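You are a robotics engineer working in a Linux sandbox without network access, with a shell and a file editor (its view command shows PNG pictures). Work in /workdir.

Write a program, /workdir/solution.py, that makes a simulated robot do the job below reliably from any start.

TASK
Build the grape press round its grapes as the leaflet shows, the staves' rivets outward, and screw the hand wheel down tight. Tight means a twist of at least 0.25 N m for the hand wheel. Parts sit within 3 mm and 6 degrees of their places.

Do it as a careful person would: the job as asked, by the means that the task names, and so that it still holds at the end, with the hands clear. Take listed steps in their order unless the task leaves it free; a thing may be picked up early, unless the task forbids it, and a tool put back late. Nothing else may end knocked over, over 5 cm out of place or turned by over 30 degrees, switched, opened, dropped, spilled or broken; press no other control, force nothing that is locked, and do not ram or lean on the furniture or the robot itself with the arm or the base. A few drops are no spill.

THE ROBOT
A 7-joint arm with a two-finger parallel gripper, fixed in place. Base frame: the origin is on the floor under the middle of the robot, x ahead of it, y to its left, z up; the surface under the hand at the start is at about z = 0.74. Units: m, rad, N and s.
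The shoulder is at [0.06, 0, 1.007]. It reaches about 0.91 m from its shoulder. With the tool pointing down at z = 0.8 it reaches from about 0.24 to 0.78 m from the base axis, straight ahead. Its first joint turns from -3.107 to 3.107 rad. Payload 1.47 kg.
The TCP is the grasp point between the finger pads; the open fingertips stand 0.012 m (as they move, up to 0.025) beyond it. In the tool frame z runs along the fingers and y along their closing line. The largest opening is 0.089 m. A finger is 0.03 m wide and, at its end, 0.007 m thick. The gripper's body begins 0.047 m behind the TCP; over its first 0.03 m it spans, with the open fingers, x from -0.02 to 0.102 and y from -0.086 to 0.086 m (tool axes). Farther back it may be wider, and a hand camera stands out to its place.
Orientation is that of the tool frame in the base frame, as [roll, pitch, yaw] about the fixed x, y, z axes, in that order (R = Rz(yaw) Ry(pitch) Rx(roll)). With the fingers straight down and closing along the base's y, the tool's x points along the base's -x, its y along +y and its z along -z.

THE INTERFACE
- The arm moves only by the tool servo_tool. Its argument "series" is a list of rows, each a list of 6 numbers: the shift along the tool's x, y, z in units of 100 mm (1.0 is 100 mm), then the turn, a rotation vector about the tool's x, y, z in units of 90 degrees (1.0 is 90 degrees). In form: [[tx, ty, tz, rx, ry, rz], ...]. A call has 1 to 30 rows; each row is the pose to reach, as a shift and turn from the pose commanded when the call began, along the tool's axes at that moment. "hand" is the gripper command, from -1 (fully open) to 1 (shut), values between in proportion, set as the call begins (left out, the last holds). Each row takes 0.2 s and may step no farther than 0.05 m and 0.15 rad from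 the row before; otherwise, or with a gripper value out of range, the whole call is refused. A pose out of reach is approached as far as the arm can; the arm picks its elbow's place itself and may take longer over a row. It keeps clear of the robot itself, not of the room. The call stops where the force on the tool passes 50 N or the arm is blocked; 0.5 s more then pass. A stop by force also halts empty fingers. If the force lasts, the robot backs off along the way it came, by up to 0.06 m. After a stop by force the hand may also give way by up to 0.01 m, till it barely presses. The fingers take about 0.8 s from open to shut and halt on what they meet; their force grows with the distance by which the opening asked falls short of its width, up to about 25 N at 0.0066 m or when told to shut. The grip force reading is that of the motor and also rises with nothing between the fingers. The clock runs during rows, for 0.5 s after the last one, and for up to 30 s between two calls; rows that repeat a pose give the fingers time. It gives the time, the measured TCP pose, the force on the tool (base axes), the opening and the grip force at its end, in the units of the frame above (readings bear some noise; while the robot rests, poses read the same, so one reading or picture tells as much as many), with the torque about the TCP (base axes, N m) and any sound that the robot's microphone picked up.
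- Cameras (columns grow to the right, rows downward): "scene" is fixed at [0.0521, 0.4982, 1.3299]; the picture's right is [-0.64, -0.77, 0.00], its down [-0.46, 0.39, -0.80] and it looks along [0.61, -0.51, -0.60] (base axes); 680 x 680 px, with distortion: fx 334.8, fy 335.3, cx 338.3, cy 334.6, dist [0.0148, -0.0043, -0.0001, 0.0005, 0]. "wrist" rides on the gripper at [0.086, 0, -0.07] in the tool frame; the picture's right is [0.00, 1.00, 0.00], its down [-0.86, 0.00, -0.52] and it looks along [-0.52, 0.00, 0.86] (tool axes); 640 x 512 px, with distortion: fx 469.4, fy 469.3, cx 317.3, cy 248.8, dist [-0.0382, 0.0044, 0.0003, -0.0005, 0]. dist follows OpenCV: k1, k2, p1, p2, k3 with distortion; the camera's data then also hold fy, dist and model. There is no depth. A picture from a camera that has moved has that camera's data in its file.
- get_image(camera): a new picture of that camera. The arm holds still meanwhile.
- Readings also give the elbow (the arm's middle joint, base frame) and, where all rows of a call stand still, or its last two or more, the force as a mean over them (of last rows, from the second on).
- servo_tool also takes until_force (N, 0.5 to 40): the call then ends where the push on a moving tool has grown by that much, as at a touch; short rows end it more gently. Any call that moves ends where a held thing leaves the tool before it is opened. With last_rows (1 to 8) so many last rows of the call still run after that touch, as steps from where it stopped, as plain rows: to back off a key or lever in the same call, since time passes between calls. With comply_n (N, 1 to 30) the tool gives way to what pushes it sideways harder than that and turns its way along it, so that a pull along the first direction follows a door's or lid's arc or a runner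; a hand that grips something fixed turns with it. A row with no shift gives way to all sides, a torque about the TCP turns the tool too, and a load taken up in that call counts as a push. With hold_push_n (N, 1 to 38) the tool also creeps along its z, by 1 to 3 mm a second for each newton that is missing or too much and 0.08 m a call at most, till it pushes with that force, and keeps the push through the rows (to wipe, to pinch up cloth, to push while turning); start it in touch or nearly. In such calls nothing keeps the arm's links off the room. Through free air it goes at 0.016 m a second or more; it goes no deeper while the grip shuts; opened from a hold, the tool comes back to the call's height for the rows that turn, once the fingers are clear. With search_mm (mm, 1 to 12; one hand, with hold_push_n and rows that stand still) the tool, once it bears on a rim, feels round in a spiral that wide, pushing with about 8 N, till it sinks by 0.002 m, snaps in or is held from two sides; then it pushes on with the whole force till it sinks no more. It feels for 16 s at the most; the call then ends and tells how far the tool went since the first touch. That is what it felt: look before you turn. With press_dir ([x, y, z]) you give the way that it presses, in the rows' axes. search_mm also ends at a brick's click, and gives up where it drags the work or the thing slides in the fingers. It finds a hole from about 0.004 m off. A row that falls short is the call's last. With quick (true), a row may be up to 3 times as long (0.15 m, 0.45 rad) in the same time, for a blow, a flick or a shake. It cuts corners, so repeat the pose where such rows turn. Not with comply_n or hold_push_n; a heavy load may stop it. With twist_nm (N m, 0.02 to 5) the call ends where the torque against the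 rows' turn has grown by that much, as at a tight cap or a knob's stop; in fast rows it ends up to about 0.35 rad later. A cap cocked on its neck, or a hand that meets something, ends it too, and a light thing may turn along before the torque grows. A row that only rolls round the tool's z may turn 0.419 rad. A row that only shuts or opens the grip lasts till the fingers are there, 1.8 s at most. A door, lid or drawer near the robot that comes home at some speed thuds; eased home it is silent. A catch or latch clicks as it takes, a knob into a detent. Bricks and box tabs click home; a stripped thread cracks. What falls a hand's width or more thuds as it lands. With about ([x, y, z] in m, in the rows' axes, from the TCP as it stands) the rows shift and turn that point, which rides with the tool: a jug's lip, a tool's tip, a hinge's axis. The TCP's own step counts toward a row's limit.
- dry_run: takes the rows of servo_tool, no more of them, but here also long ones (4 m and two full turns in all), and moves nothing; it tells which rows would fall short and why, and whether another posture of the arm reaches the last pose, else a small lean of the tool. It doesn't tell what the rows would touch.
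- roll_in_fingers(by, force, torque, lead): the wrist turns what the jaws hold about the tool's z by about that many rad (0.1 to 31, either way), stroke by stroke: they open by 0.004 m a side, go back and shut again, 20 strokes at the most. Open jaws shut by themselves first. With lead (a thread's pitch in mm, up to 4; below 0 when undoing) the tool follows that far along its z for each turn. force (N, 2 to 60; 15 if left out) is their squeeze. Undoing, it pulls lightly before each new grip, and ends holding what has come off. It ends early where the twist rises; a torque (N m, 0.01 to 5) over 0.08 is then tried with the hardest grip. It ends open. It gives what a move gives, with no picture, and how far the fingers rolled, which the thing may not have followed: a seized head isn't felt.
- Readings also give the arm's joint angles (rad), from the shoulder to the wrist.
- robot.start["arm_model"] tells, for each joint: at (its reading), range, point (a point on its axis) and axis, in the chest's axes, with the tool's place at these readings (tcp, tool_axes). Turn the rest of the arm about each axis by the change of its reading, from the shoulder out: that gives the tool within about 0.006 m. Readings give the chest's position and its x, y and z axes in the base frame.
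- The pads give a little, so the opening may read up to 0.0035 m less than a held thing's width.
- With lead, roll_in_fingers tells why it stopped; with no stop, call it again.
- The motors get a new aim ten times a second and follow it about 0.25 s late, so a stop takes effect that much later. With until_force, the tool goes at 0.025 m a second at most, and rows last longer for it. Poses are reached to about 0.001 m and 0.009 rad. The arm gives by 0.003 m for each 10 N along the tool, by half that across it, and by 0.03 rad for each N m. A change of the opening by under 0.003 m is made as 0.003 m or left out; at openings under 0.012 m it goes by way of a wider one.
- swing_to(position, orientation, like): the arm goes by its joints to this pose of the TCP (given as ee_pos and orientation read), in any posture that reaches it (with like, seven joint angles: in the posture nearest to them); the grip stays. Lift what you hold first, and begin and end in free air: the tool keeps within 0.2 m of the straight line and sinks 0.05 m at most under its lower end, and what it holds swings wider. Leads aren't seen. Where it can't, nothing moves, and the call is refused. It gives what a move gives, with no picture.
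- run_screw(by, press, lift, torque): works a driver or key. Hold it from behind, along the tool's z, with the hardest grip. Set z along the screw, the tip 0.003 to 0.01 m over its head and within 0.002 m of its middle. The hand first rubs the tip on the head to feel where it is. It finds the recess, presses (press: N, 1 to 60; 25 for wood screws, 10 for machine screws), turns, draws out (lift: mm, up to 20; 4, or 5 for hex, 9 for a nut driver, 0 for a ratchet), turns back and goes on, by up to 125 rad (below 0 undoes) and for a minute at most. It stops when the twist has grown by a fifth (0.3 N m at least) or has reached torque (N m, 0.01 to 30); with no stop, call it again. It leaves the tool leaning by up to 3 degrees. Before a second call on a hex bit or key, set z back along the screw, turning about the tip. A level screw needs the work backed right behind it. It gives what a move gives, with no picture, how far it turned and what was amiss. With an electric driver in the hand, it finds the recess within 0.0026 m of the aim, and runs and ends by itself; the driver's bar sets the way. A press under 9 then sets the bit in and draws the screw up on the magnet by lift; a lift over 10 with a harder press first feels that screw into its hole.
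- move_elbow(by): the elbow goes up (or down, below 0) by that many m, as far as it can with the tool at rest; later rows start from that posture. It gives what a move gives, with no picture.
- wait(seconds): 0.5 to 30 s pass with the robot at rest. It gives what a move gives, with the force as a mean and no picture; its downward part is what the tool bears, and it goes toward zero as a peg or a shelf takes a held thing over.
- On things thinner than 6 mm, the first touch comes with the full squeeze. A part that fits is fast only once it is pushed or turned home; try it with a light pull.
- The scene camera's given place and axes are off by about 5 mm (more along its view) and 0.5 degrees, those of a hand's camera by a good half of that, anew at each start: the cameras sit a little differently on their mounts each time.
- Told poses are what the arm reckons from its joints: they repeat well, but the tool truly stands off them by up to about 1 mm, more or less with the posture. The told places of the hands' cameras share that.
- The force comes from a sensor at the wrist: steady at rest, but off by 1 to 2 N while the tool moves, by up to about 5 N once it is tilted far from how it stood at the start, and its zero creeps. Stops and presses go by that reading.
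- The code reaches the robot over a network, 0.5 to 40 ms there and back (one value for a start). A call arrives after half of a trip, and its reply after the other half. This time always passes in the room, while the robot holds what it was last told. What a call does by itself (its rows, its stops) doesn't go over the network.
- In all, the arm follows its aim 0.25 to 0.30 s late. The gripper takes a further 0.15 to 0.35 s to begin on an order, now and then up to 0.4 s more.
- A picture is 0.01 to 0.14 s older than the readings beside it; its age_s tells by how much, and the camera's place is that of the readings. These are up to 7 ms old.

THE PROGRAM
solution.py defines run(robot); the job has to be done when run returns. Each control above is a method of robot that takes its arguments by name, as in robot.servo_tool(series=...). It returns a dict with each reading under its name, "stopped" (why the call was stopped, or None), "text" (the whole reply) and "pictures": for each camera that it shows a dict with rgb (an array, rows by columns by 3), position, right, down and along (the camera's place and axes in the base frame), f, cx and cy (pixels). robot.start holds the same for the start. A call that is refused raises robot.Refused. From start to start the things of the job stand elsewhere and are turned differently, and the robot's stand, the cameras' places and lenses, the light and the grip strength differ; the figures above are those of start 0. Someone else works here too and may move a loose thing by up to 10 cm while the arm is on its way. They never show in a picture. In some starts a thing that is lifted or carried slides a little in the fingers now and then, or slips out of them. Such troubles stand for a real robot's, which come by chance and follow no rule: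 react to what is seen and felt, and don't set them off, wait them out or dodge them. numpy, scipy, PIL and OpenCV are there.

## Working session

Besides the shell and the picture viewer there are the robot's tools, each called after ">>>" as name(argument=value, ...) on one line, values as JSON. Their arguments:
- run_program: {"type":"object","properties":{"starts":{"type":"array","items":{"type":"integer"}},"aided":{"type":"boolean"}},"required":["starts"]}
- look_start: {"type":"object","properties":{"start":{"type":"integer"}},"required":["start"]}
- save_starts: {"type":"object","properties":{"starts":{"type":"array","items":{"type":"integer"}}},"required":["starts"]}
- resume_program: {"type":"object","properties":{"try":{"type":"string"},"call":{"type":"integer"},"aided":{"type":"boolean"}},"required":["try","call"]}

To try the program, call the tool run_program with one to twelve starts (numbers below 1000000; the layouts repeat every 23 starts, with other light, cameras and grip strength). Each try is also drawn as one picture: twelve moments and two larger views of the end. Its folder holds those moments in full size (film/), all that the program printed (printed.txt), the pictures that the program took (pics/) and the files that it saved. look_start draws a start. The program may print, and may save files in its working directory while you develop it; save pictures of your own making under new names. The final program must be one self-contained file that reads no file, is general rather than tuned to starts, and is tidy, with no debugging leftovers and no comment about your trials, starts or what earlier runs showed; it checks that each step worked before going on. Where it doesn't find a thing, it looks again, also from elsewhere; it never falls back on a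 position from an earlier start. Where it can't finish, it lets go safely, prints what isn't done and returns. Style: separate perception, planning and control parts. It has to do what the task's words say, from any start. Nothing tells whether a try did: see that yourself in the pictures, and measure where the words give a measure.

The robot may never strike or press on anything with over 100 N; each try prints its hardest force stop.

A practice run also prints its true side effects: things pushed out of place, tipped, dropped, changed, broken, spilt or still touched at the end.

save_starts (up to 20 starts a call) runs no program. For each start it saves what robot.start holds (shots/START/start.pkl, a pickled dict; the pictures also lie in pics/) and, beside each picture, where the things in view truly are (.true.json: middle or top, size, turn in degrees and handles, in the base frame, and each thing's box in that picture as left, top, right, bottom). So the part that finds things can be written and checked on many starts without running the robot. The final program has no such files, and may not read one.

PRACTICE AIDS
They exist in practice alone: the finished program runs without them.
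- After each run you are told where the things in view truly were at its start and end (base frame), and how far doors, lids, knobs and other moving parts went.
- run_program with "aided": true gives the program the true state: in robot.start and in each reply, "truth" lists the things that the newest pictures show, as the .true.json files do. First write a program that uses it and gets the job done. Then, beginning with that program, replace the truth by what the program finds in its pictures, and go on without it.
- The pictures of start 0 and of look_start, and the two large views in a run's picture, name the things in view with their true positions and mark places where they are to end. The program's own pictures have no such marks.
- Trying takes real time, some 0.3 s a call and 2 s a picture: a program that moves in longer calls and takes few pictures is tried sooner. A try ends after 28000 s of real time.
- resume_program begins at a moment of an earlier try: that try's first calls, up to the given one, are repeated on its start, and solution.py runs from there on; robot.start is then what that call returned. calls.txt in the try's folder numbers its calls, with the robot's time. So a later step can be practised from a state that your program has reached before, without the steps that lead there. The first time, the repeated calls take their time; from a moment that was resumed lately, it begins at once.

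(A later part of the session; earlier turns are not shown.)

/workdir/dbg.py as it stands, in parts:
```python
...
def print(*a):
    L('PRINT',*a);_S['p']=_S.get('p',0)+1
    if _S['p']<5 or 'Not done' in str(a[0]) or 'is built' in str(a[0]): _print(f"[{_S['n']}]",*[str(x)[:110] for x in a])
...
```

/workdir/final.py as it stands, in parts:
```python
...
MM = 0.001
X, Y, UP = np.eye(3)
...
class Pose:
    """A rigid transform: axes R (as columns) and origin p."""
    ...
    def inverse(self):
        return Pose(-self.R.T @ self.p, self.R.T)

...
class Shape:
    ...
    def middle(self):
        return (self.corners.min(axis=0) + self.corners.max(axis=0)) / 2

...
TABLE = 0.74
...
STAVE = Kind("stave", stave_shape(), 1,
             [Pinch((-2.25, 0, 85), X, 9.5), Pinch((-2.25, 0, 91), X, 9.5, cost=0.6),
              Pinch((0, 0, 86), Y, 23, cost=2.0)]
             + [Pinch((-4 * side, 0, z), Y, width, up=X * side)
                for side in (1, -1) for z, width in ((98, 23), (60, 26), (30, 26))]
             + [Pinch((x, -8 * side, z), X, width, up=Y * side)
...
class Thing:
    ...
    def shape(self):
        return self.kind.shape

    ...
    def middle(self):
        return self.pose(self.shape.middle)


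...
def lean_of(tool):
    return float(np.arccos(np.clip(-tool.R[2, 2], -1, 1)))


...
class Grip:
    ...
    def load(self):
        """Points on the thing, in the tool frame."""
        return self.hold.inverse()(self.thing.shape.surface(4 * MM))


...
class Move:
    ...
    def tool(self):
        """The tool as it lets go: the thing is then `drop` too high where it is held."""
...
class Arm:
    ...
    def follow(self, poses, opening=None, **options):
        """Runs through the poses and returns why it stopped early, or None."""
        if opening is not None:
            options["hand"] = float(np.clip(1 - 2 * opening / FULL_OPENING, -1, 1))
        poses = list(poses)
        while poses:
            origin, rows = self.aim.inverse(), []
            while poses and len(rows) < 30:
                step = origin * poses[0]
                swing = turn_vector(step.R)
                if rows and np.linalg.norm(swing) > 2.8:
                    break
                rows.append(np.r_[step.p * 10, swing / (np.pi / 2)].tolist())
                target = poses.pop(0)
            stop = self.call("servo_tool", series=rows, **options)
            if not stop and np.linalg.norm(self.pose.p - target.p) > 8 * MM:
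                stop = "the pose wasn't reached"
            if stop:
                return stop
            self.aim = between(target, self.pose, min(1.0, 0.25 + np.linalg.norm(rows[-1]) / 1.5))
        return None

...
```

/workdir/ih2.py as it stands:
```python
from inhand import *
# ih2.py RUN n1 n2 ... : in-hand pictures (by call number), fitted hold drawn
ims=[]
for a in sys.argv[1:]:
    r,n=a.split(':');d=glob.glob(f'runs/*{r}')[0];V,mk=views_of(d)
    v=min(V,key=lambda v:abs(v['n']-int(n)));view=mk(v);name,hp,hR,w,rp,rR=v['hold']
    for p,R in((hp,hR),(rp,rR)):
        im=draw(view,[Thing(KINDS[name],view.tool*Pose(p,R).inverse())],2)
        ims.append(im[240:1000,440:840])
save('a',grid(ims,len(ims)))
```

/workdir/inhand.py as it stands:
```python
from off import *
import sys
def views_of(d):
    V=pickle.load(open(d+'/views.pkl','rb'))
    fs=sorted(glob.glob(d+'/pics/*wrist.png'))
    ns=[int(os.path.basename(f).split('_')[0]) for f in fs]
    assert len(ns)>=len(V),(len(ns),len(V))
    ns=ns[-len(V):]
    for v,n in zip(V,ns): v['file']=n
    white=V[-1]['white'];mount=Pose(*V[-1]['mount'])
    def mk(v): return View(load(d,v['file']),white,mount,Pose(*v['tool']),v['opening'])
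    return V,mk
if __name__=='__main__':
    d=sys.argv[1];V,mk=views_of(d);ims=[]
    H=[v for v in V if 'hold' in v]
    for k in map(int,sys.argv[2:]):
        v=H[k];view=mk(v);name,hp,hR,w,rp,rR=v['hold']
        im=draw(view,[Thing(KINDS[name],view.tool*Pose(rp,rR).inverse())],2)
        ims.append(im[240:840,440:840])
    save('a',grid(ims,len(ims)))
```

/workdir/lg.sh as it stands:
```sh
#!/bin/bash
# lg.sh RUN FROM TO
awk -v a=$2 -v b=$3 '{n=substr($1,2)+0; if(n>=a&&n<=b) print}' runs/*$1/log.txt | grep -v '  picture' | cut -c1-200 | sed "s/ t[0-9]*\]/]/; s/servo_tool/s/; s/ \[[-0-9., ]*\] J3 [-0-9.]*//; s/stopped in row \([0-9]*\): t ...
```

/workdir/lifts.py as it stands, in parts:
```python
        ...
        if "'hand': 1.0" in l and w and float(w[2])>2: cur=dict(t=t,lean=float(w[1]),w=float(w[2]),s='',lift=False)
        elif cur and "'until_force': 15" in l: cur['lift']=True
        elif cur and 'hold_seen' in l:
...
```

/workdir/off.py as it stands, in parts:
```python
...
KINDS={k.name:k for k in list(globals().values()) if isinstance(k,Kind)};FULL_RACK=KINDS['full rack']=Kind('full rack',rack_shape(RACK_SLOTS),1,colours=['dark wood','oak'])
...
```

View /workdir/v/a.png

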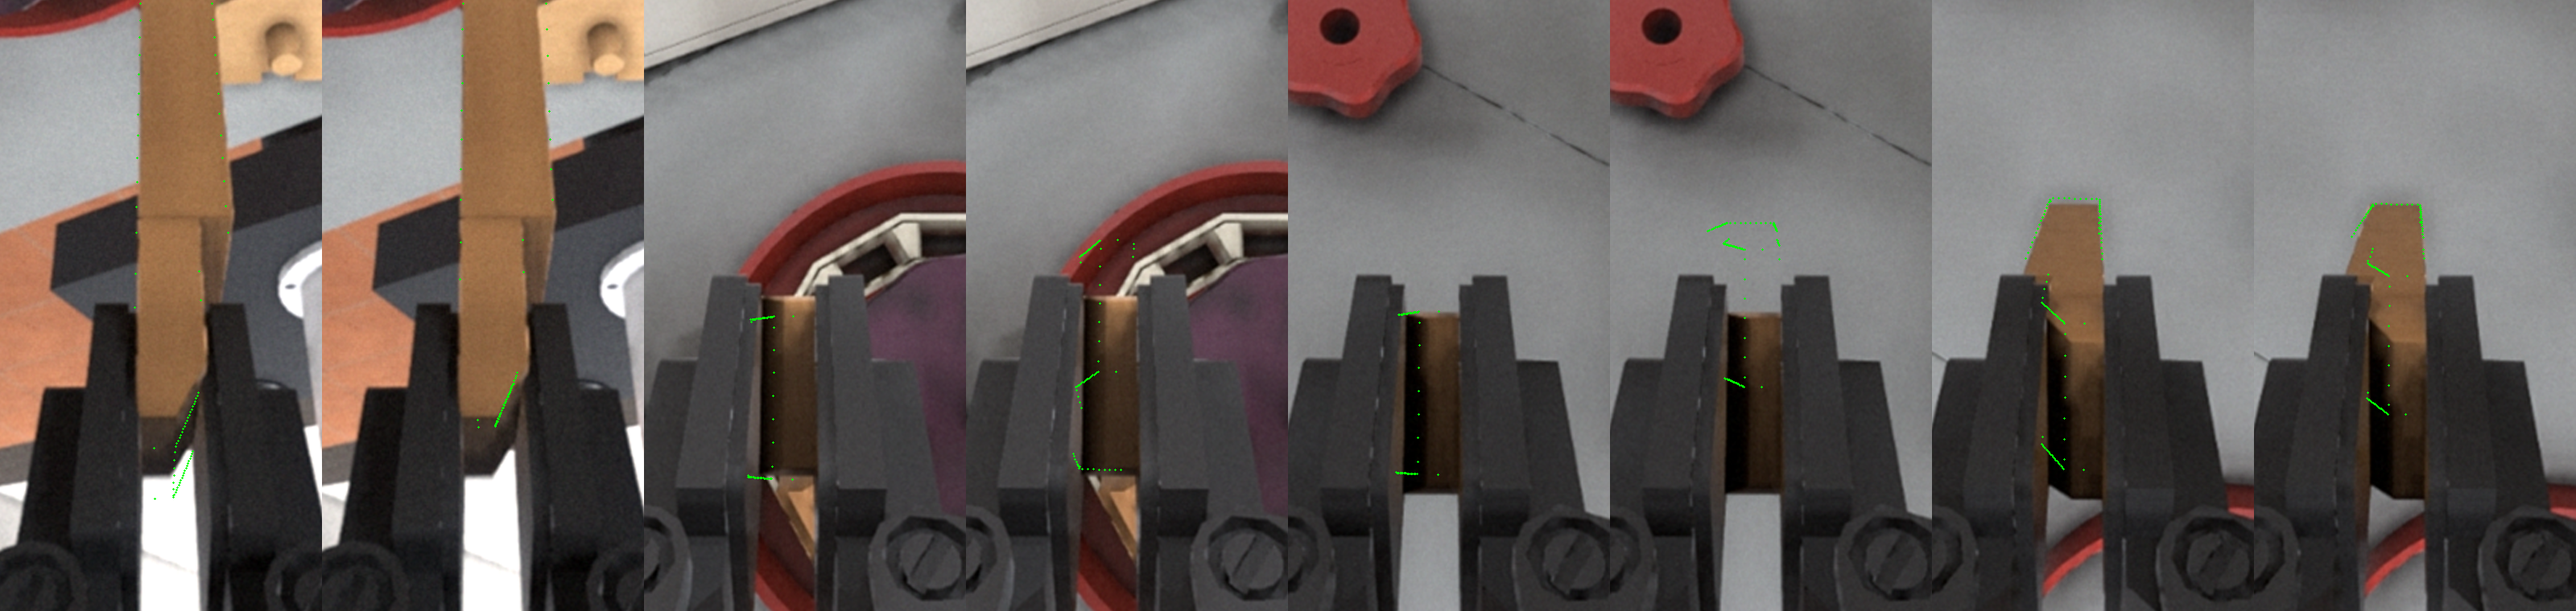

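```bash
cd /workdir && for s in 61 64 65 66 67; do echo == $s; grep -n -B7 "left the tool\|left the fingers" runs/020_start$s/log.txt | grep -v "picture\|refine\|PRINT" | sed "s/^[0-9]*[-:]//; s/servo_tool/s/; s/origin.*at pads//; s/, /,/g; s/'until_force': /uf/; s/'hand': /h/; s/ \[[-0-9.,]*\] J3/ J3/; s/stopped in row/row/" | cut -c1-150; done
```

```text
== 61
[113 t210]   s 8 {} (443.3,-286.8,270.4,0.1,t0.1) w8.8 F [0.1,-0.1,-0.3] J3 -0.2 
[114 t214]   s 15 {} (532.8,-56.7,270.8,30.1,t0.5) w8.8 F [0.3,-0.3,-0.2] J3 0.0 
[115 t214] hold_seen stave fit 0.67  d[-0.1,-0.1,-0.0]r[0.0,-0.4,-0.2] 0.6s
[116 t218]   s 13 {} (606.9,-167.6,271.1,-30.0,t0.4) w8.8 F [0.2,-0.2,-0.2] J3 -0.1 
[117 t220]   s 9 {} (606.4,-166.7,139.5,-29.9,t0.6) w0.0 F [0.1,-0.1,0.4] J3 -0.1 row 9: the held thing left the tool; the commanded pose is now the m
-
[580 t1586] near stave 0.88 d[0.0,0.0,0.0]r[0.0,0.0,0.0] 0.0s
[580 t1586] next_move stave from (394.2,65.1,13.7,-122.2,t89.5) lean 0.65 roll 1.0 open 28 esc [0. 0. 0.] to (559.0,34.6,36.0,30.0,t0.0) drop 6  0.1s
[581 t1587]   s 2 {h0.38} (306.6,123.4,63.7,-32.1,t37.4) w27.6 F [0.0,0.0,-0.7] J3 -0.2 
[582 t1589]   s 7 {uf5.0} (306.7,123.4,35.7,-32.2,t37.4) w27.6 F [0.2,0.0,-0.3] J3 -0.2 
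[583 t1591]   s 3 {h1.0} (306.6,123.5,35.4,-32.3,t37.4) w9.2 F [-0.1,0.1,-0.6] J3 -0.2 
[584 t1592]   s 5 {uf15.0} (306.8,123.3,57.4,-32.3,t37.4) w9.2 F [0.1,0.0,-0.6] J3 -0.2 
[585 t1595]   s 12 {} (306.7,122.4,256.9,-32.2,t37.3) w0.0 F [0.0,0.1,-0.2] J3 -0.1 row 11: the held thing left the tool; the commanded pose is now th
-
[792 t2184] next_move stave from (596.2,265.7,12.0,111.7,t0.0) lean 0.00 roll 0.1 open 28 esc [0 0 0] to (533.8,59.9,36.0,60.0,t0.0) drop 0  0.0s
[793 t2186]   s 2 {h0.38} (597.3,263.2,154.5,21.7,t0.1) w28.0 F [0.5,-0.2,-0.5] J3 -2.2 
[794 t2188]   s 8 {uf5.0} (597.0,263.5,121.6,21.7,t0.1) w28.0 F [0.2,-0.2,-0.6] J3 -2.2 
[795 t2190]   s 3 {h1.0} (597.4,263.4,121.7,21.7,t0.4) w9.2 F [0.5,-0.2,-0.5] J3 -2.2 
[796 t2191]   s 5 {uf15.0} (597.5,263.4,143.8,21.7,t0.5) w8.8 F [0.3,0.0,-1.0] J3 -2.2 
[797 t2193]   s 8 {} (597.1,262.9,270.8,21.7,t0.4) w8.8 F [0.3,-0.1,-0.9] J3 -2.1 
[798 t2195]   s 14 {} (579.5,167.8,270.2,-0.5,t0.7) w0.0 F [0.4,-0.2,-0.5] J3 -2.1 row 6: the held thing left the tool; the commanded pose is now the 
== 64
[286 t510]   s 17 {} (530.9,8.4,330.0,-30.0,t21.6) w9.1 F [0.2,0.0,-0.1] J3 0.3 
[287 t512]   s 5 {} (531.1,8.9,269.2,-30.2,t22.1) w8.7 F [0.4,0.1,0.0] J3 0.3 
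[288 t512] hold_seen stave fit 0.44  d[-0.1,0.3,-0.0]r[-0.6,-0.4,-0.2] 0.6s
[289 t515]   s 10 {} (623.6,59.7,268.9,-59.7,t22.2) w8.7 F [0.1,0.0,-0.7] J3 0.4 
[290 t517]   s 8 {} (624.1,59.4,144.4,-59.9,t22.0) w0.0 F [0.1,-0.4,-0.6] J3 0.3 row 7: the held thing left the tool; the commanded pose is now the me
-
[331 t583] near stave 0.83 d[0.0,0.0,0.0]r[0.0,0.0,0.0] 0.0s
[331 t583] next_move stave from (407.2,-237.7,0.0,-119.6,t0.0) lean 0.38 roll 0.1 open 28 esc [0. 0. 0.] to (534.2,-110.7,36.0,-60.0,t0.0) drop 0  0.1
[332 t584]   s 2 {h0.38} (404.6,-234.3,146.5,-29.7,t21.8) w28.1 F [-0.1,-0.4,0.1] J3 -0.3 
[333 t586]   s 8 {uf5.0} (405.3,-234.1,113.6,-29.8,t21.9) w28.1 F [-0.1,0.1,0.4] J3 -0.3 
[334 t588]   s 3 {h1.0} (405.2,-234.0,113.4,-29.8,t21.9) w9.1 F [0.2,-0.1,0.1] J3 -0.3 
[335 t589]   s 5 {uf15.0} (405.8,-233.5,135.8,-29.8,t21.9) w9.1 F [-0.2,-0.1,-0.4] J3 -0.3 
[336 t592]   s 9 {} (405.6,-232.8,274.9,-29.9,t21.9) w0.0 F [-0.2,-0.2,0.1] J3 -0.2 row 9: the held thing left the tool; the commanded pose is now the
-
[401 t706]   s 30 {} (466.9,7.5,280.8,30.1,t0.1) w8.7 F [-0.2,-1.0,-0.3] J3 -0.3 
[402 t707]   s 1 {} (466.9,7.2,280.8,30.1,t0.5) w8.7 F [-0.4,-0.8,0.0] J3 -0.3 
[403 t708]   s 2 {} (466.0,7.0,265.8,30.1,t0.5) w8.7 F [-0.4,-0.9,-0.1] J3 -0.3 
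[404 t708] hold_seen stave fit 0.68  d[-0.3,-0.1,-0.1]r[0.1,-0.7,0.2] 0.6s
[405 t712]   s 23 {} (522.3,308.1,265.2,30.1,t0.4) w0.0 F [-0.1,-0.7,0.1] J3 -0.1 row 18: the held thing left the tool; the commanded pose is now the 
== 65
[95 t176]   s 9 {} (356.6,-247.9,285.2,-31.5,t21.7) w9.4 F [0.1,-0.4,-0.9] J3 -0.2 
[96 t181]   s 19 {} (581.4,-60.0,284.0,29.8,t21.7) w9.4 F [0.5,0.1,-0.5] J3 -0.2 
[97 t182]   s 2 {} (581.7,-60.5,270.0,29.8,t21.7) w9.4 F [0.5,0.1,-0.1] J3 -0.2 
[98 t182] hold_seen stave fit 0.43  d[0.1,0.4,0.0]r[-0.9,0.2,-0.4] 0.6s
[99 t186]   s 19 {} (382.5,-237.3,269.4,-24.4,t21.7) w0.0 F [0.1,-0.1,-0.6] J3 -0.3 row 15: the held thing left the tool; the commanded pose is now th
== 66
[229 t524]   s 10 {} (566.2,107.3,280.9,29.9,t0.3) w9.0 F [0.3,-0.1,-0.2] J3 -0.8 
[230 t526]   s 2 {} (566.0,108.2,265.5,29.9,t0.3) w9.0 F [0.2,0.4,-0.5] J3 -0.8 
[231 t526] hold_seen stave fit 0.54  d[-0.1,0.3,-0.0]r[-0.1,-0.2,0.2] 0.6s
[232 t529]   s 9 {} (433.8,114.1,265.3,30.4,t0.4) w9.0 F [0.0,0.4,-0.2] J3 -0.7 
[233 t531]   s 8 {} (434.4,113.4,140.2,29.9,t0.1) w0.0 F [0.1,0.1,0.1] J3 -0.8 row 8: the held thing left the tool; the commanded pose is now the meas
-
[778 t1605] next_move stave from (442.7,118.1,1.7,112.2,t0.1) lean 0.00 roll 0.1 open 28 esc [0. 0. 0.] to (634.0,109.5,36.0,60.0,t0.0) drop 0  0.1s
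[779 t1606]   s 2 {h0.38} (443.2,116.1,144.4,22.2,t0.1) w27.5 F [0.2,0.4,0.4] J3 -1.9 
[780 t1609]   s 8 {uf5.0} (443.6,116.6,112.4,22.2,t0.1) w27.5 F [0.2,0.4,0.4] J3 -1.8 
[781 t1610]   s 3 {h1.0} (443.6,116.6,112.3,22.2,t0.1) w9.3 F [0.1,0.4,0.4] J3 -1.8 
[782 t1612]   s 5 {uf15.0} (444.0,116.2,134.1,22.2,t0.0) w9.0 F [0.2,0.5,-0.1] J3 -1.9 
[783 t1614]   s 9 {} (444.5,116.2,271.7,22.2,t0.1) w9.0 F [0.7,0.5,-0.1] J3 -2.2 
[784 t1616]   s 12 {} (567.3,115.2,270.7,-11.9,t0.5) w0.0 F [0.2,0.4,0.8] J3 -2.0 row 7: the held thing left the tool; the commanded pose is now the m
== 67
[198 t355] next_move stave from (438.6,95.7,-0.0,-59.9,t0.0) lean 0.38 roll 0.3 open 28 esc [0. 0. 0.] to (660.6,-34.7,36.0,-30.0,t0.0) drop 0  0.1s
[199 t356]   s 2 {h0.38} (434.1,95.9,146.9,30.0,t21.6) w28.1 F [0.0,-0.1,-0.8] J3 -2.3 
[200 t358]   s 8 {uf5.0} (433.9,95.7,113.1,30.1,t21.9) w28.1 F [0.3,-0.7,-0.7] J3 -2.3 
[201 t360]   s 3 {h1.0} (433.8,95.8,113.1,30.1,t21.9) w8.9 F [0.2,-0.6,-0.9] J3 -2.3 
[202 t361]   s 5 {uf15.0} (434.5,95.5,135.6,30.1,t21.9) w9.1 F [0.2,-0.5,-1.1] J3 -2.3 
[203 t364]   s 12 {} (434.8,95.7,329.2,30.1,t21.9) w9.1 F [0.1,-1.0,-0.8] J3 -2.7 
[204 t366]   s 17 {} (526.6,58.6,328.6,41.9,t19.9) w0.0 F [0.2,-0.5,-1.2] J3 -2.5 row 7: the held thing left the tool; the commanded pose is now the m
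-
[427 t883] near stave 0.79 d[1.5,0.0,0.0]r[0.0,0.0,5.7] 0.0s
[427 t883] next_move stave from (435.0,95.2,0.0,94.7,t0.0) lean 0.38 roll 0.2 open 28 esc [0. 0. 0.] to (566.3,59.6,36.0,120.0,t0.0) drop 1  0.1s
[428 t884]   s 2 {h0.38} (438.8,93.4,146.3,4.6,t21.7) w28.1 F [-0.3,-0.6,-0.1] J3 -1.4 
[429 t886]   s 8 {uf5.0} (439.5,93.4,114.1,4.6,t21.7) w28.1 F [-0.1,-0.9,-0.2] J3 -1.5 
[430 t888]   s 3 {h1.0} (439.5,93.4,114.2,4.6,t21.7) w9.1 F [-0.1,-0.4,-0.3] J3 -1.5 
[431 t889]   s 5 {uf15.0} (440.2,93.0,136.7,4.6,t21.7) w9.1 F [-0.2,-0.7,-0.4] J3 -1.5 
[432 t891]   s 9 {} (439.7,93.5,270.2,4.7,t21.7) w0.0 F [-0.4,-0.3,0.3] J3 -1.3 row 9: the held thing left the tool; the commanded pose is now the mea
```

```bash
cd /workdir
cat > q.py <<'E'
from inhand import *
d='runs/020_start62';V,mk=views_of(d)
v=[v for v in V if v['n']==413][0]
name,hp,hR,w,rp,rR=v['hold'];tool=Pose(*v['tool'])
print(tool.p,(tool*Pose(hp,hR).inverse())(STAVE.shape.middle),(tool*Pose(rp,rR).inverse())(STAVE.shape.middle))
for t in v['truth']:
    if 'stave' in str(t)and np.linalg.norm(np.array(t.get('middle',t.get('top')))[:2]-tool.p[:2])<.08: print(t)
E
python3 q.py; for r in runs/018* runs/019* runs/020*; do echo -n "${r: -2}: "; grep -o "J3 [-0-9.]*" $r/log.txt | awk 'NR%25==0{printf "%s ",$2}' | cut -c1-130; echo; done
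```

```text
[0.5561 0.269  0.8879] [0.5603 0.2736 0.8241] [0.5606 0.274  0.8138]
49: 0.2 -0.0 0.0 -0.1 -0.1 -0.1 -0.0 -0.0 0.1 -0.4 -0.0 0.3 

50: -0.6 -0.3 -0.5 -0.3 -0.2 0.1 0.1 0.2 0.1 -0.4 -0.6 0.1 0.0 

51: -0.6 -0.6 -0.4 -0.4 -0.2 -0.4 -0.3 -0.1 0.0 -0.2 -0.4 0.0 

52: 0.7 0.4 0.4 0.4 0.6 0.5 0.4 -0.3 0.2 -0.3 0.3 0.2 

53: -0.4 -0.2 -0.2 -0.1 -0.1 -0.3 0.4 -0.3 -0.2 0.4 -0.0 

54: 0.2 0.3 0.3 0.0 0.1 0.1 0.1 0.1 0.0 -0.4 

56: -0.3 -0.4 -0.3 -0.4 -0.2 -0.2 -0.0 0.2 0.3 0.1 0.2 

57: -0.5 -0.3 -0.4 -0.2 -0.4 -0.3 0.0 -0.0 0.1 0.2 0.3 0.2 

58: 0.4 0.2 0.2 -0.1 -0.1 0.1 0.0 -0.1 -0.1 -0.3 -0.2 

59: 0.5 0.1 0.1 0.0 -0.0 -0.1 0.1 0.1 -0.2 -0.3 -0.0 

60: -0.0 0.1 0.1 0.1 0.0 -0.0 0.2 0.2 -0.2 -0.3 0.1 0.1 

55: 0.3 0.3 0.9 0.0 -0.2 -0.1 -0.2 -0.2 -1.8 -1.5 -2.0 -2.0 -1.6 -2.1 -2.4 

61: -0.2 -0.1 -0.1 -0.5 -0.3 -0.2 -0.4 -0.3 -0.4 -0.3 -0.1 -0.4 0.0 -0.2 -0.1 -0.9 -2.2 -0.6 -0.8 -0.7 -0.8 -1.2 -1.3 -2.5 -2.3 -2.4 -

62: 0.0 0.3 0.3 0.0 0.4 1.4 1.9 0.5 0.7 2.4 1.1 0.8 0.8 0.8 1.6 

63: 0.4 0.4 0.5 -0.7 -0.9 -1.0 -0.6 -0.5 -0.6 -2.1 -1.6 

64: -0.2 0.2 0.4 0.4 0.4 -0.1 -0.4 -0.0 0.3 -0.1 -0.4 -0.0 0.0 -0.4 -0.5 

65: 0.3 0.0 -0.2 -0.2 -1.2 -2.6 -2.0 

66: -0.6 -0.8 -0.8 -0.4 -0.7 -1.0 -0.7 -0.6 -0.7 -0.4 -0.8 -0.6 -0.5 -0.5 -0.7 -1.1 -0.8 -1.8 -0.7 -1.5 -1.1 -1.0 -1.8 -2.4 -1.8 -1.9 

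67: -0.6 -0.5 -0.8 -0.3 -0.5 -2.3 -2.1 -2.8 -2.3 -0.9 -0.5 0.0 -1.3 -1.0 -0.7 -0.9 -0.6 0.0 0.6 1.4 0.1 -1.3 
Traceback (most recent call last):
  File "/workdir/q.py", line 7, in <module>
    if 'stave' in str(t)and np.linalg.norm(np.array(t.get('middle',t.get('top')))[:2]-tool.p[:2])<.08: print(t)
                                           ~~~~~~~~~~~~~~~~~~~~~~~~~~~~~~~~~~~~~~^^^^
IndexError: too many indices for array: array is 0-dimensional, but 1 were indexed
```

```bash
cd /workdir && cat > q.py <<'E'
from inhand import *
d='runs/020_start62';V,mk=views_of(d)
v=[v for v in V if v['n']==413][0]
for t in v['truth'][:16]: print(str(t)[:330])
E
python3 q.py | head -8
```

```text
{'name': 'oak stave', 'centre': [0.565, 0.01, 0.831], 'size': [0.014, 0.026, 0.11], 'yaw': 120.0, 'tilt': 0, 'foot_top_z': [0.776, 0.886]}
{'name': 'oak stave', 'centre': [0.6, 0.019, 0.831], 'size': [0.014, 0.026, 0.11], 'yaw': 90.0, 'tilt': 1, 'foot_top_z': [0.776, 0.887]}
{'name': 'oak stave', 'centre': [0.626, 0.027, 0.845], 'size': [0.014, 0.026, 0.11], 'yaw': 57.0, 'tilt': 26, 'foot_top_z': [0.789, 0.901]}
{'name': 'oak stave', 'centre': [0.674, 0.203, 0.807], 'size': [0.014, 0.026, 0.11], 'yaw': 105.0, 'tilt': 0, 'foot_top_z': [0.752, 0.862]}
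{'name': 'oak stave', 'centre': [0.561, 0.274, 0.83], 'size': [0.014, 0.026, 0.11], 'yaw': 121.0, 'tilt': 1, 'foot_top_z': [0.774, 0.885]}
{'name': 'oak stave', 'centre': [0.7, 0.106, 0.807], 'size': [0.014, 0.026, 0.11], 'yaw': 105.0, 'tilt': 0, 'foot_top_z': [0.752, 0.862]}
{'name': 'oak stave', 'centre': [0.602, -0.12, 0.831], 'size': [0.014, 0.026, 0.11], 'yaw': -90.0, 'tilt': 3, 'foot_top_z': [0.776, 0.887]}
{'name': 'oak stave', 'centre': [0.485, -0.172, 0.764], 'size': [0.014, 0.026, 0.11], 'yaw': 9.0, 'tilt': 79, 'foot_top_z': [0.74, 0.789]}
```

```bash
cd /workdir && cat > q.py <<'E'
from inhand import *
names=set()
for d in sorted(glob.glob('runs/01[789]*')+glob.glob('runs/020*')):
    V=pickle.load(open(d+'/views.pkl','rb'));out=[];cnt=0
    for v in V:
        if 'hold' not in v or not v['truth']: continue
        name,hp,hR,w,rp,rR=v['hold'];tool=Pose(*v['tool']);k=KINDS[name]
        a=(tool*Pose(hp,hR).inverse());b=(tool*Pose(rp,rR).inverse())
        ma,mb=a(k.shape.middle),b(k.shape.middle)
        c=[t for t in v['truth'] if 'centre' in t and abs(sorted(t['size'])[2]-sorted(k.shape.half_size*2)[2])<.012]
        if not c: continue
        t=min(c,key=lambda t:np.linalg.norm(np.array(t['centre'])-ma))
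        ea,eb=(np.array(t['centre'])-ma)*1e3,(np.array(t['centre'])-mb)*1e3
        if np.linalg.norm(ea)>40: continue
        cnt+=1
        if np.linalg.norm(ea)>3.5 or np.linalg.norm(eb)>3.5: out.append(f"{v['n']}{name[0] if name!='stave' else ''}{'L' if lean_of(tool)>.2 else ''}:{np.hypot(*ea[:2]):.0f},{ea[2]:.0f}/{np.hypot(*eb[:2]):.0f},{eb[2]:.0f}")
    print(d[-2:],cnt,' '.join(out))
E
python3 q.py
```

```text
48 1 
49 16 
50 18 
51 16 
52 17 
53 16 
54 17 259h:2,0/5,-1
56 16 
57 16 
58 19 
59 15 296h:1,0/3,-1
60 16 
55 23 81L:2,-11/3,0 196L:1,-1/14,6 247L:4,0/3,0 264L:2,0/22,10 270L:19,13/36,27
61 65 98L:5,-3/5,5 188L:0,-3/22,9 194L:19,12/33,22 206L:31,25/31,25 251L:3,-3/3,1 302L:1,-0/4,3 402L:2,-3/1,1 437L:1,-2/8,7 526L:5,-0/3,0 530L:3,-1/4,-0 545L:0,-0/22,11 621L:3,-0/5,13 656L:11,-2/1,5 660L:0,6/0,6 694L:3,-1/3,-1 745:1,-4/1,-3 748:1,-4/0,-1 763L:0,0/1,3 767L:1,4/1,2 782L:7,0/3,5
62 36 117L:6,0/4,1 168L:3,0/2,12 220L:1,0/4,-0 262:2,-3/2,1 300L:10,1/10,0 304L:11,0/8,3 319L:1,1/6,1 373L:10,-6/8,-3 409L:3,0/2,6 413L:1,6/0,16 467L:0,0/26,12
63 27 210L:4,0/3,1 213L:4,1/4,1 227L:1,-0/10,-1 279L:4,0/3,0 282L:3,1/4,3 297L:2,0/1,6
64 31 50:2,-6/2,-1 140L:1,0/13,-4 288L:0,-5/1,-5
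65 8 64:1,-5/1,-1 98L:2,-4/2,-4 129L:1,-4/1,-0
66 58 117L:2,0/4,2 213L:5,-11/6,-0 329L:1,0/1,13 335L:2,13/2,13 385L:6,1/4,1 419L:2,0/1,5 422L:1,5/1,5 436L:5,1/3,1 439L:3,-2/3,-2 456:1,-5/0,-2 460:0,-4/1,1 621L:1,1/12,0 627L:12,3/3,10 678L:6,1/4,1 710L:2,1/6,12 716L:3,13/2,13 722L:3,14/3,14 728L:3,14/3,14 735L:4,14/4,14
67 52 100L:4,-0/2,-0 118:1,-4/1,-1 155L:4,1/2,1 173L:1,0/1,8 312L:3,-4/4,2 384L:1,0/2,7 416L:0,0/1,4 462L:0,0/7,4 550:2,-5/0,1 617L:0,-5/2,2 685L:0,0/2,6
```

```bash
cd /workdir && diff /tmp/src_bak/f_control.py src/f_control.py; ./lg.sh 020_start64 38 52 | cut -c1-150; ./lg.sh 019_start60 38 52 | cut -c1-150; cat runs/020_start64/printed.txt | tail -5 | cut -c1-400
```

```text
87c87
<     def touch(self, goal, force, step=4.5 * MM, **options):
---
>     def touch(self, goal, force, detour=lambda pose: pose):
89c89,90
<         return self.follow(straight(self.aim, goal, step), until_force=force, **options) is not None
---
>         way = [detour(pose) for pose in straight(self.aim, goal, 4.5 * MM)]
>         return self.follow(way, until_force=force) is not None
[38] s 22 {h-1.0} (513.1,-328.6,301.9,-35.9,t28.4) w88.9 F [0.7,0.7,-0.5] 
[39] s 2 {} (512.3,-329.3,256.5,-36.0,t28.4) w88.9 F [0.6,0.4,-0.2] 
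[40] refine rack (534.7,-275.0,0.0,90.8,t0.0) fit 0.44 d[-1.2,0.9,0.0]r[0.0,-0.0,0.8]
[40] refine rack (534.6,-275.4,0.0,-89.3,t0.0) fit 0.60 d[-1.3,0.5,0.0]r[0.0,-0.0,0.7]
[40] rivets_seen -0.01
[40] rivets_seen 0.19
[40] anywhere hoop 0.83(361.2,173.4,0.0,80.7,t0.0) 0.20(277.9,51.2,0.0,30.0,t0.0) 0.20(215.3,186.3,0.0,150.0,t0.0)
[40] refine hoop (362.6,174.2,0.0,80.4,t0.0) fit 0.88 d[1.4,0.8,0.0]r[-0.0,0.0,-0.3]
[40] anywhere half plate 0.93(282.2,-172.6,-0.0,-12.1,t0.0) 0.89(366.2,-301.7,0.0,-105.0,t0.0) 0.61(547.7,-393.8,-0.0,-68.6,t0.0)
[40] refine half plate (282.8,-172.7,0.0,-13.5,t0.0) fit 0.96 d[0.4,-0.8,0.0]r[0.0,0.0,-1.3]
[40] refine half plate (366.7,-302.1,0.0,-103.7,t0.0) fit 0.92 d[1.2,-0.6,0.0]r[0.0,-0.0,1.3]
[40] anywhere dark block 0.83(431.7,-436.1,0.0,158.6,t0.0) 0.81(451.0,-528.9,-0.0,117.1,t0.0) 0.44(888.7,611.4,0.0,0.0,t0.0)
[40] refine dark block (431.7,-436.5,0.0,158.1,t0.0) fit 0.90 d[0.0,-0.4,0.0]r[0.0,0.0,-0.5]
[40] refine dark block (451.1,-528.7,0.0,116.5,t0.0) fit 0.93 d[0.1,0.3,0.0]r[0.0,0.0,-0.6]
[40] anywhere cross block 0.91(560.9,-414.6,-0.0,27.1,t0.0) 0.64(343.9,797.1,0.0,99.3,t0.0) 0.49(369.8,681.5,0.0,105.0,t0.0)
[40] refine cross block (560.3,-415.0,0.0,26.7,t0.0) fit 0.87 d[-0.5,-0.4,0.0]r[-0.0,0.0,-0.4]
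[40] anywhere washer 0.82(602.7,386.1,0.0,11.5,t0.0)
[40] refine washer (602.0,384.8,-0.0,11.3,t0.0) fit 0.84 d[-0.7,-1.2,-0.0]r[0.0,-0.0,-0.2]
[40] anywhere hand wheel 0.85(400.1,331.3,0.0,56.5,t0.0)
[40] refine hand wheel (399.7,330.8,0.0,53.6,t0.0) fit 0.65 d[-0.4,-0.5,0.0]r[-0.0,-0.0,-2.8]
[40] next_move stave from (505.1,-225.8,12.0,-89.3,t0.0) lean 0.00 roll 0.5 open 28 esc [0 0 0] to (499.7,-119.9,36.0,-90.0,t0.0) drop 0 
[41] s 11 {h0.38} (505.4,-222.7,256.7,0.6,t0.2) w27.4 F [-0.1,-0.1,0.1] 
[42] s 3 {} (504.7,-224.6,191.4,0.6,t0.3) w27.4 F [0.2,-0.1,-0.1] 
[43] near rack 0.70 d[0.0,0.0,0.0]r[0.0,0.0,0.0]
[43] refine rack (533.6,-276.0,0.0,-89.3,t0.0) fit 0.47 d[-1.0,-0.6,0.0]r[-0.0,-0.0,0.0]
[43] next_move stave from (504.0,-226.4,12.0,-89.3,t0.0) lean 0.00 roll 0.5 open 28 esc [0 0 0] to (499.7,-119.9,36.0,-90.0,t0.0) drop 0 
[44] s 2 {h0.38} (504.2,-224.1,154.8,0.6,t0.3) w27.4 F [-0.1,-0.2,-0.5] 
[45] s 8 {uf5.0} (504.5,-224.3,122.4,0.6,t0.2) w27.4 F [0.0,-0.3,0.0] 
[46] s 3 {h1.0} (504.5,-224.0,122.1,0.6,t0.2) w8.7 F [0.0,0.2,-0.1] 
[47] s 5 {uf15.0} (504.6,-224.5,143.8,0.6,t0.2) w9.1 F [-0.2,-0.6,-0.3] 
[48] s 6 {} (504.4,-224.5,225.9,0.6,t0.2) w9.1 F [-0.1,-0.6,-0.1] 
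[49] s 7 {} (499.8,-117.2,226.0,0.1,t0.3) w8.7 F [-0.4,-0.5,-0.4] 
[50] hold_seen stave fit 0.59 d[-0.4,0.5,4.6]r[-0.0,0.7,0.1]
[50] refine press (499.8,-50.9,-0.0,0.0,t0.0) fit 0.92 d[0.1,-0.0,-0.0]r[-0.0,-0.0,0.0]
[51] s 2 {} (501.5,-117.1,226.6,0.1,t0.7) w8.7 F [0.2,-0.2,-0.4] 
[52] s 19 {uf5.0} (500.6,-117.4,152.0,0.1,t0.7) w8.7 F [-0.3,0.0,0.2] touch19
[52] lower left 1.3
[38] s 23 {h-1.0} (625.3,-215.7,302.3,-20.6,t28.6) w88.8 F [-0.1,0.0,0.2] 
[39] s 2 {} (624.2,-214.6,256.2,-21.5,t28.4) w88.8 F [-0.1,0.2,0.2] 
[40] refine rack (612.5,-166.6,0.0,123.8,t0.0) fit 0.51 d[-0.7,0.4,0.0]r[0.0,-0.0,1.0]
[40] refine rack (612.7,-167.3,0.0,-56.3,t0.0) fit 0.60 d[-0.5,-0.4,0.0]r[0.0,0.0,0.8]
[40] rivets_seen -0.03
[40] rivets_seen 0.17
[40] anywhere hoop 0.80(370.6,288.3,0.0,57.1,t0.0) 0.19(244.8,369.3,0.0,-11.5,t0.0) 0.16(588.4,312.6,0.0,72.1,t0.0)
[40] refine hoop (372.4,289.2,0.0,57.6,t0.0) fit 0.84 d[1.8,0.9,0.0]r[0.0,0.0,0.5]
[40] anywhere half plate 0.92(412.5,-20.4,0.0,120.0,t0.0) 0.91(379.2,-195.9,0.0,80.7,t0.0) 0.59(576.3,-389.4,0.0,-30.0,t0.0)
[40] refine half plate (412.0,-20.5,0.0,119.1,t0.0) fit 0.86 d[-0.1,0.1,0.0]r[0.0,0.0,-0.9]
[40] refine half plate (379.8,-196.0,0.0,80.0,t0.0) fit 0.87 d[1.0,-0.2,0.0]r[-0.0,-0.0,-0.7]
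[40] anywhere dark block 0.86(377.1,-280.3,-0.0,2.9,t0.0) 0.85(462.5,-385.8,0.0,-5.7,t0.0) 0.37(313.0,244.4,-0.0,122.9,t0.0)
[40] refine dark block (378.2,-280.1,0.0,3.6,t0.0) fit 0.75 d[1.1,0.2,0.0]r[0.0,-0.0,0.8]
[40] refine dark block (463.4,-386.3,0.0,-4.9,t0.0) fit 0.75 d[0.9,-0.5,0.0]r[-0.0,0.0,0.8]
[40] anywhere cross block 0.90(601.2,-397.3,0.0,69.3,t0.0) 0.54(457.9,-387.3,0.0,0.0,t0.0) 0.50(382.7,858.0,-0.0,98.6,t0.0)
[40] refine cross block (600.1,-397.6,0.0,69.8,t0.0) fit 0.83 d[-1.1,-0.3,0.0]r[-0.0,-0.0,0.5]
[40] anywhere washer 0.71(384.2,461.4,0.0,2.9,t0.0)
[40] refine washer (383.9,460.5,0.0,3.1,t0.0) fit 0.70 d[-0.3,-0.9,0.0]r[0.0,0.0,0.2]
[40] anywhere hand wheel 0.85(793.2,234.4,0.0,24.3,t0.0)
[40] refine hand wheel (793.6,233.9,0.0,25.0,t0.0) fit 0.60 d[0.4,-0.5,0.0]r[0.0,-0.0,0.7]
[40] next_move stave from (560.8,-141.8,12.0,-56.3,t0.0) lean 0.00 roll 0.9 open 28 esc [0 0 0] to (551.7,-17.9,36.0,-90.0,t0.0) drop 0 
[41] s 13 {h0.38} (559.6,-139.6,256.7,33.6,t0.2) w27.6 F [0.0,0.1,0.2] 
[42] s 3 {} (558.6,-140.5,191.4,34.0,t0.4) w27.6 F [0.1,0.1,0.3] 
[43] near rack 0.69 d[0.0,0.0,0.0]r[0.0,0.0,0.0]
[43] refine rack (613.2,-167.3,0.0,-56.3,t0.0) fit 0.58 d[0.4,0.1,-0.0]r[0.0,0.0,0.0]
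[43] next_move stave from (561.3,-141.8,12.0,-56.3,t0.0) lean 0.00 roll 0.9 open 28 esc [0 0 0] to (551.7,-17.9,36.0,-90.0,t0.0) drop 0 
[44] s 2 {h0.38} (560.3,-140.0,155.1,33.6,t0.3) w27.6 F [-0.1,-0.1,0.2] 
[45] s 8 {uf6.0} (560.7,-140.0,121.6,33.6,t0.2) w27.6 F [0.0,0.0,0.0] 
[46] s 3 {h1.0} (560.6,-139.9,121.5,33.6,t0.2) w8.9 F [0.0,0.0,0.1] 
[47] s 5 {uf15.0} (560.4,-139.6,143.9,33.6,t0.2) w8.9 F [0.0,0.3,-0.1] 
[48] s 6 {} (559.7,-139.7,225.1,33.6,t0.2) w8.9 F [-0.1,0.3,-0.4] 
[49] s 8 {} (552.5,-16.9,225.4,0.2,t0.3) w8.9 F [-0.1,-0.2,0.0] 
[50] hold_seen stave fit 0.74 d[-0.2,0.2,-0.1]r[-0.2,-0.6,0.1]
[51] s 2 {} (552.0,-15.2,225.4,-0.4,t0.4) w8.9 F [0.0,0.0,-0.2] 
[52] s 19 {uf6.0} (552.5,-16.1,164.0,-0.4,t0.3) w8.9 F [-0.7,-0.3,0.7] touch17
[52] height_over_goal 18.6
[404] stave: it sits askew in the fingers
[405] stave: the part left the fingers
[470] stave: it sits askew in the fingers
[487] stave: it sits askew in the fingers
[494] Not done: stave, hoop, half plate, dark block, cross block, washer, hand wheel.
```

```bash
cd /workdir && cat > fallen.py <<'E'
from inhand import *
import re
def cases(pat):
    for d in sorted(glob.glob(pat)):
        V=None
        for l in open(d+'/log.txt'):
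            m=re.match(r'\[(\d+) t\d+\] best_pose (.*) \((.*)\) fit ([\d.]+)',l)
            if not m: continue
            if V is None: V,mk=views_of(d)
            k=max(i for i,v in enumerate(V) if v['n']<=int(m[1]))
            yield d,int(m[1]),KINDS[m[2]],m[3],float(m[4]),V[k-5:k+1],mk
def truths(vs,kind):
    T={}
    for v in vs:
        for t in v['truth'] or []:
            if 'centre' in t and np.abs(np.sort(t['size'])-np.sort(kind.shape.half_size*2)).max()<.014: T[tuple(t['centre'])]=t
    return list(T.values())
if __name__=='__main__':
  for d,n,kind,p,fit,vs,mk in cases('runs/'+sys.argv[1]+'*'):
    xyz=np.array([float(x) for x in p.split(',')[:3]])*MM+UP*TABLE
    T=truths(vs,kind);t=min(T,key=lambda t:abs(np.linalg.norm(np.array(t['centre'])-xyz)-kind.shape.middle[2])+np.linalg.norm(np.array(t['centre'])-xyz)*.3) if T else None
    print(d[-2:],n,p,fit,t and (t['centre'],t['yaw'],t['tilt']))
E
python3 fallen.py 020
```

```text
55 318 517.7,-156.5,12.8,-119.9,t89.4 0.86 ([0.564, -0.184, 0.753], -120.0, 90)
61 137 607.2,-168.6,8.1,-130.0,t89.0 0.7 ([0.635, -0.121, 0.747], 60.0, 90)
61 241 590.1,-253.6,2.3,-120.3,t0.4 0.66 ([0.591, -0.254, 0.795], -120.0, 0)
61 577 393.7,64.9,13.7,-122.4,t89.5 0.83 ([0.349, 0.094, 0.753], -122.0, 90)
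61 605 396.5,65.8,13.3,-131.9,t89.1 0.91 ([0.357, 0.102, 0.753], -132.0, 90)
61 644 652.5,90.3,12.7,179.8,t89.2 0.88 ([0.653, 0.036, 0.753], 180.0, 90)
61 683 651.2,89.3,1.3,1.5,t0.4 0.7 ([0.652, 0.089, 0.795], 1.0, 0)
61 818 531.9,225.8,37.0,31.6,t73.9 0.76 ([0.49, 0.196, 0.762], -145.0, 106)
62 251 490.1,-225.1,13.6,8.7,t77.5 0.71 ([0.485, -0.172, 0.764], 9.0, 79)
62 436 560.8,274.3,2.3,119.5,t0.2 0.59 ([0.562, 0.275, 0.795], 121.0, 0)
63 148 621.1,118.8,13.3,119.0,t0.2 0.62 ([0.621, 0.118, 0.807], 118.0, 0)
64 176 427.3,-250.0,13.0,-120.8,t80.7 0.78 ([0.382, -0.222, 0.761], -121.0, 81)
64 310 632.1,61.5,13.1,9.3,t89.2 0.91 ([0.641, 0.008, 0.753], 9.0, 90)
64 356 432.4,-261.8,13.1,-80.2,t75.5 0.92 ([0.484, -0.252, 0.766], -80.0, 76)
64 425 527.1,275.8,110.2,-59.7,t1.4 0.65 ([0.526, 0.276, 0.795], 119.0, 0)
64 459 522.1,288.5,6.4,-172.6,t87.0 0.84 ([0.468, 0.291, 0.747], -2.0, 90)
65 119 416.4,-225.2,1.1,-106.8,t0.4 0.68 ([0.415, -0.224, 0.795], -107.0, 0)
65 177 492.9,-218.2,13.3,75.2,t89.2 0.91 ([0.439, -0.204, 0.753], 75.0, 90)
66 148 508.0,-124.4,8.7,2.2,t88.0 0.85 ([0.517, -0.07, 0.749], 171.0, 90)
66 253 438.1,118.6,13.4,117.6,t89.3 0.9 ([0.487, 0.145, 0.753], 118.0, 90)
66 301 391.5,-71.7,191.1,-76.1,t39.4 0.41 ([0.565, -0.01, 0.831], -120.0, 0)
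66 358 530.8,-197.6,1.6,-119.2,t0.2 0.68 ([0.531, -0.197, 0.795], -120.0, 0)
66 762 442.6,118.2,1.7,112.5,t0.1 0.6 ([0.443, 0.119, 0.795], 113.0, 0)
66 804 451.8,161.5,3.2,-137.4,t80.7 0.48 ([0.412, 0.197, 0.747], -41.0, 90)
67 224 394.4,-2.3,-0.2,47.7,t84.2 0.69 ([0.428, 0.039, 0.747], -145.0, 90)
67 265 377.3,-126.6,192.4,99.4,t32.0 0.32 ([0.565, -0.06, 0.831], -120.0, 0)
67 452 439.7,95.9,0.6,95.5,t0.4 0.67 ([0.439, 0.096, 0.795], 95.0, 0)
```

```bash
cd /workdir && ./lg.sh 020_start66 253 283 | grep -v "near\|refine" | cut -c1-160; ./lg.sh 020_start67 224 246 | grep -v "near\|refine"| cut -c1-160
```

```text
[253] best_pose stave (438.1,118.6,13.4,117.6,t89.3) fit 0.90
[253] next_move stave from (438.1,118.6,13.4,117.6,t89.3) lean 0.00 roll 0.0 open 0 esc [0 0 0] to (368.1,118.6,13.4,117.6,t89.3) drop 0 ASIDESLIDE
[254] s 21 {h1.0} (487.3,144.1,282.9,18.7,t0.4) w0.0 F [-0.1,0.1,-0.4] 
[255] s 5 {} (487.0,144.0,121.5,18.5,t0.2) w0.0 F [0.8,0.5,-0.1] 
[256] next_move stave from (437.9,118.6,13.4,117.8,t89.3) lean 0.00 roll 0.0 open 0 esc [0 0 0] to (367.9,118.6,13.4,117.8,t89.3) drop 0 ASIDESLIDE
[257] s 3 {h1.0} (486.9,144.1,62.0,18.5,t0.2) w0.0 F [0.2,0.3,0.0] 
[258] s 4 {uf5.0} (486.5,144.4,50.2,19.0,t0.3) w0.0 F [0.0,0.3,0.7] touch4
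[259] s 16 {'hold_push_n': 8.0,'press_dir': [0.0,-0.005592624435546041,0.9999843611536746]} (419.5,145.4,50.1,18.8,t0.3) w0.0 F [1.7,-0.3,8.0] 
[260] s 3 {} (417.9,144.8,136.2,18.9,t0.1) w0.0 F [0.0,0.1,0.0] 
[260] next_move stave from (367.9,118.6,13.4,117.8,t89.3) lean 0.00 roll 0.0 open 0 esc [0 0 0] to (307.3,83.6,13.4,117.8,t89.3) drop 0 ASIDESLIDE
[261] s 2 {h1.0} (416.7,143.9,136.1,21.9,t0.1) w0.0 F [0.2,0.6,-0.1] 
[262] s 2 {} (416.4,144.0,120.9,21.9,t0.1) w0.0 F [0.2,-0.1,0.0] 
[263] next_move stave from (371.9,119.7,13.4,117.6,t89.3) lean 0.00 roll 0.0 open 0 esc [0 0 0] to (311.3,84.7,13.4,117.6,t89.3) drop 0 ASIDESLIDE
[264] s 3 {h1.0} (420.3,145.6,61.9,21.9,t0.1) w0.0 F [0.1,0.0,0.2] 
[265] s 4 {uf5.0} (420.4,145.6,50.2,21.9,t0.1) w0.0 F [-0.4,0.1,1.0] touch4
[266] s 16 {'hold_push_n': 8.0,'press_dir': [0.0,-0.0015926529164868282,0.9999987317275396]} (363.1,111.9,50.3,22.0,t0.3) w0.0 F [3.1,1.4,6.4] 
[267] s 3 {} (360.7,110.2,136.2,22.0,t0.3) w0.0 F [0.2,0.3,-0.3] 
[267] next_move stave from (311.3,84.7,13.4,117.6,t89.3) lean 0.00 roll 0.0 open 0 esc [0 0 0] to (250.7,49.7,13.4,117.6,t89.3) drop 0 ASIDESLIDE
[268] s 2 {h1.0} (359.7,110.8,136.6,20.1,t0.1) w0.0 F [0.0,0.2,-0.1] 
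[269] s 2 {} (360.3,110.6,121.4,20.1,t0.1) w0.0 F [0.1,0.1,0.0] 
[270] next_move stave from (311.8,85.2,13.4,117.6,t89.3) lean 0.00 roll 0.0 open 0 esc [0 0 0] to (251.1,50.2,13.4,117.6,t89.3) drop 0 ASIDESLIDE
[271] s 3 {h1.0} (360.7,110.6,61.8,20.1,t0.1) w0.0 F [0.2,0.5,-0.1] 
[272] s 4 {uf5.0} (359.8,110.8,50.3,20.5,t0.4) w0.0 F [-0.2,0.5,0.8] touch4
[273] s 16 {'hold_push_n': 8.0,'press_dir': [-0.004999979166692709,-0.003592600953326277,0.9999810465337445]} (299.1,76.1,42.8,20.5,t0.4) w0.0 F [-0.1,0.2,-0.2]
[274] s 3 {} (299.8,76.3,131.0,20.4,t0.2) w0.0 F [0.0,0.6,-0.3] 
[274] next_move stave from (251.1,50.2,13.4,117.6,t89.3) lean 0.12 roll 0.0 open 0 esc [0 0 0] to (216.1,-10.4,13.4,117.6,t89.3) drop 0 ASIDESLIDE
[275] s 3 {h1.0} (301.3,76.4,130.1,17.6,t6.8) w0.0 F [0.2,0.4,0.0] 
[276] s 2 {} (300.8,75.7,122.7,17.6,t6.8) w0.0 F [-0.3,0.3,0.0] 
[278] s 6 {} (301.6,74.3,330.1,17.6,t6.9) w0.0 F [0.0,0.3,0.2] 
[279] s 6 {h-1.0} (277.8,69.5,330.2,17.6,t28.8) w89.0 F [-0.1,-0.1,0.1] 
[281] s 19 {h-1.0} (256.7,199.6,329.9,109.2,t0.2) w89.0 F [0.0,0.6,-0.1] 
[282] s 2 {} (256.7,198.9,303.5,109.2,t0.3) w89.0 F [-0.1,0.2,0.2] 
[224] best_pose stave (394.4,-2.3,-0.2,47.7,t84.2) fit 0.69
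[224] next_move stave from (394.4,-2.3,-0.2,47.7,t84.2) lean 0.00 roll 0.0 open 0 esc [0 0 0] to (324.4,-2.3,-0.2,47.7,t84.2) drop 0 ASIDESLIDE
[225] s 21 {h1.0} (429.7,40.5,283.1,6.2,t0.2) w0.0 F [-0.3,-0.5,-0.1] 
[226] s 5 {} (429.0,39.0,111.6,6.1,t0.2) w0.0 F [0.0,-0.7,-0.7] 
[227] next_move stave from (393.3,-0.5,-0.2,46.1,t84.2) lean 0.00 roll 0.0 open 0 esc [0 0 0] to (323.3,-0.5,-0.2,46.1,t84.2) drop 0 ASIDESLIDE
[228] s 3 {h1.0} (429.8,39.7,52.9,6.2,t0.1) w0.0 F [0.2,-0.8,0.0] 
[229] s 4 {uf5.0} (429.7,39.8,38.0,6.1,t0.1) w0.0 F [0.1,-0.4,-0.1] touch4
[230] s 16 {'hold_push_n': 8.0,'press_dir': [0.0019999986666669333,0.0005926523697927389,0.9999978243818842]} (362.5,40.3,38.4,6.2,t0.3) w0.0 F [1.2,-0.1,6.2] [
[231] s 3 {} (360.2,40.3,125.1,6.2,t0.2) w0.0 F [-0.2,-0.2,-0.3] 
[231] next_move stave from (323.3,-0.5,-0.2,46.1,t84.2) lean 0.00 roll 0.0 open 0 esc [0 0 0] to (253.3,-0.5,-0.2,46.1,t84.2) drop 0 ASIDESLIDE
[232] s 2 {h1.0} (359.8,40.7,124.7,7.8,t0.2) w0.0 F [-0.4,-0.4,-0.7] 
[233] s 2 {} (359.8,40.5,111.5,7.8,t0.1) w0.0 F [-0.2,-0.4,-0.8] 
[234] next_move stave from (325.0,0.8,-0.2,43.3,t84.2) lean 0.00 roll 0.0 open 0 esc [0 0 0] to (255.0,0.8,-0.2,43.3,t84.2) drop 0 ASIDESLIDE
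[235] s 3 {h1.0} (363.4,39.7,51.8,7.2,t0.1) w0.0 F [0.1,-0.7,-0.2] 
[236] s 4 {uf5.0} (363.9,39.4,38.1,7.8,t0.0) w0.0 F [-0.5,-1.1,2.4] 
[237] s 16 {'hold_push_n': 8.0,'press_dir': [-3.820195985474146e-07,-0.0002062634593420136,0.9999999787276197]} (293.3,39.2,27.2,7.8,t0.1) w0.0 F [-0.2,-0.5,-0.
[238] s 3 {} (293.1,39.6,117.1,7.8,t0.0) w0.0 F [0.0,-0.7,-0.7] 
[238] next_move stave from (255.0,0.8,-0.2,43.3,t84.2) lean 0.12 roll 0.2 open 0 esc [0 0 0] to (220.0,-59.9,-0.2,43.3,t84.2) drop 0 ASIDESLIDE
[239] s 4 {h1.0} (295.3,39.3,117.2,-5.0,t6.7) w0.0 F [-0.2,-0.7,-0.7] 
[240] s 2 {} (294.6,39.2,113.5,-5.0,t6.8) w0.0 F [-0.4,-0.7,-0.5] 
[242] s 6 {} (294.4,39.7,321.3,-5.0,t6.7) w0.0 F [0.0,-0.6,-0.6] 
[243] s 8 {h-1.0} (270.3,36.0,322.1,9.7,t28.5) w88.8 F [-0.1,-0.7,0.0] 
[245] s 19 {h-1.0} (268.2,167.4,321.7,101.3,t0.3) w88.8 F [-0.4,-0.5,-0.7] 
[246] s 2 {} (267.1,168.9,294.4,101.3,t0.2) w88.8 F [-0.1,-0.7,-0.7] 
```

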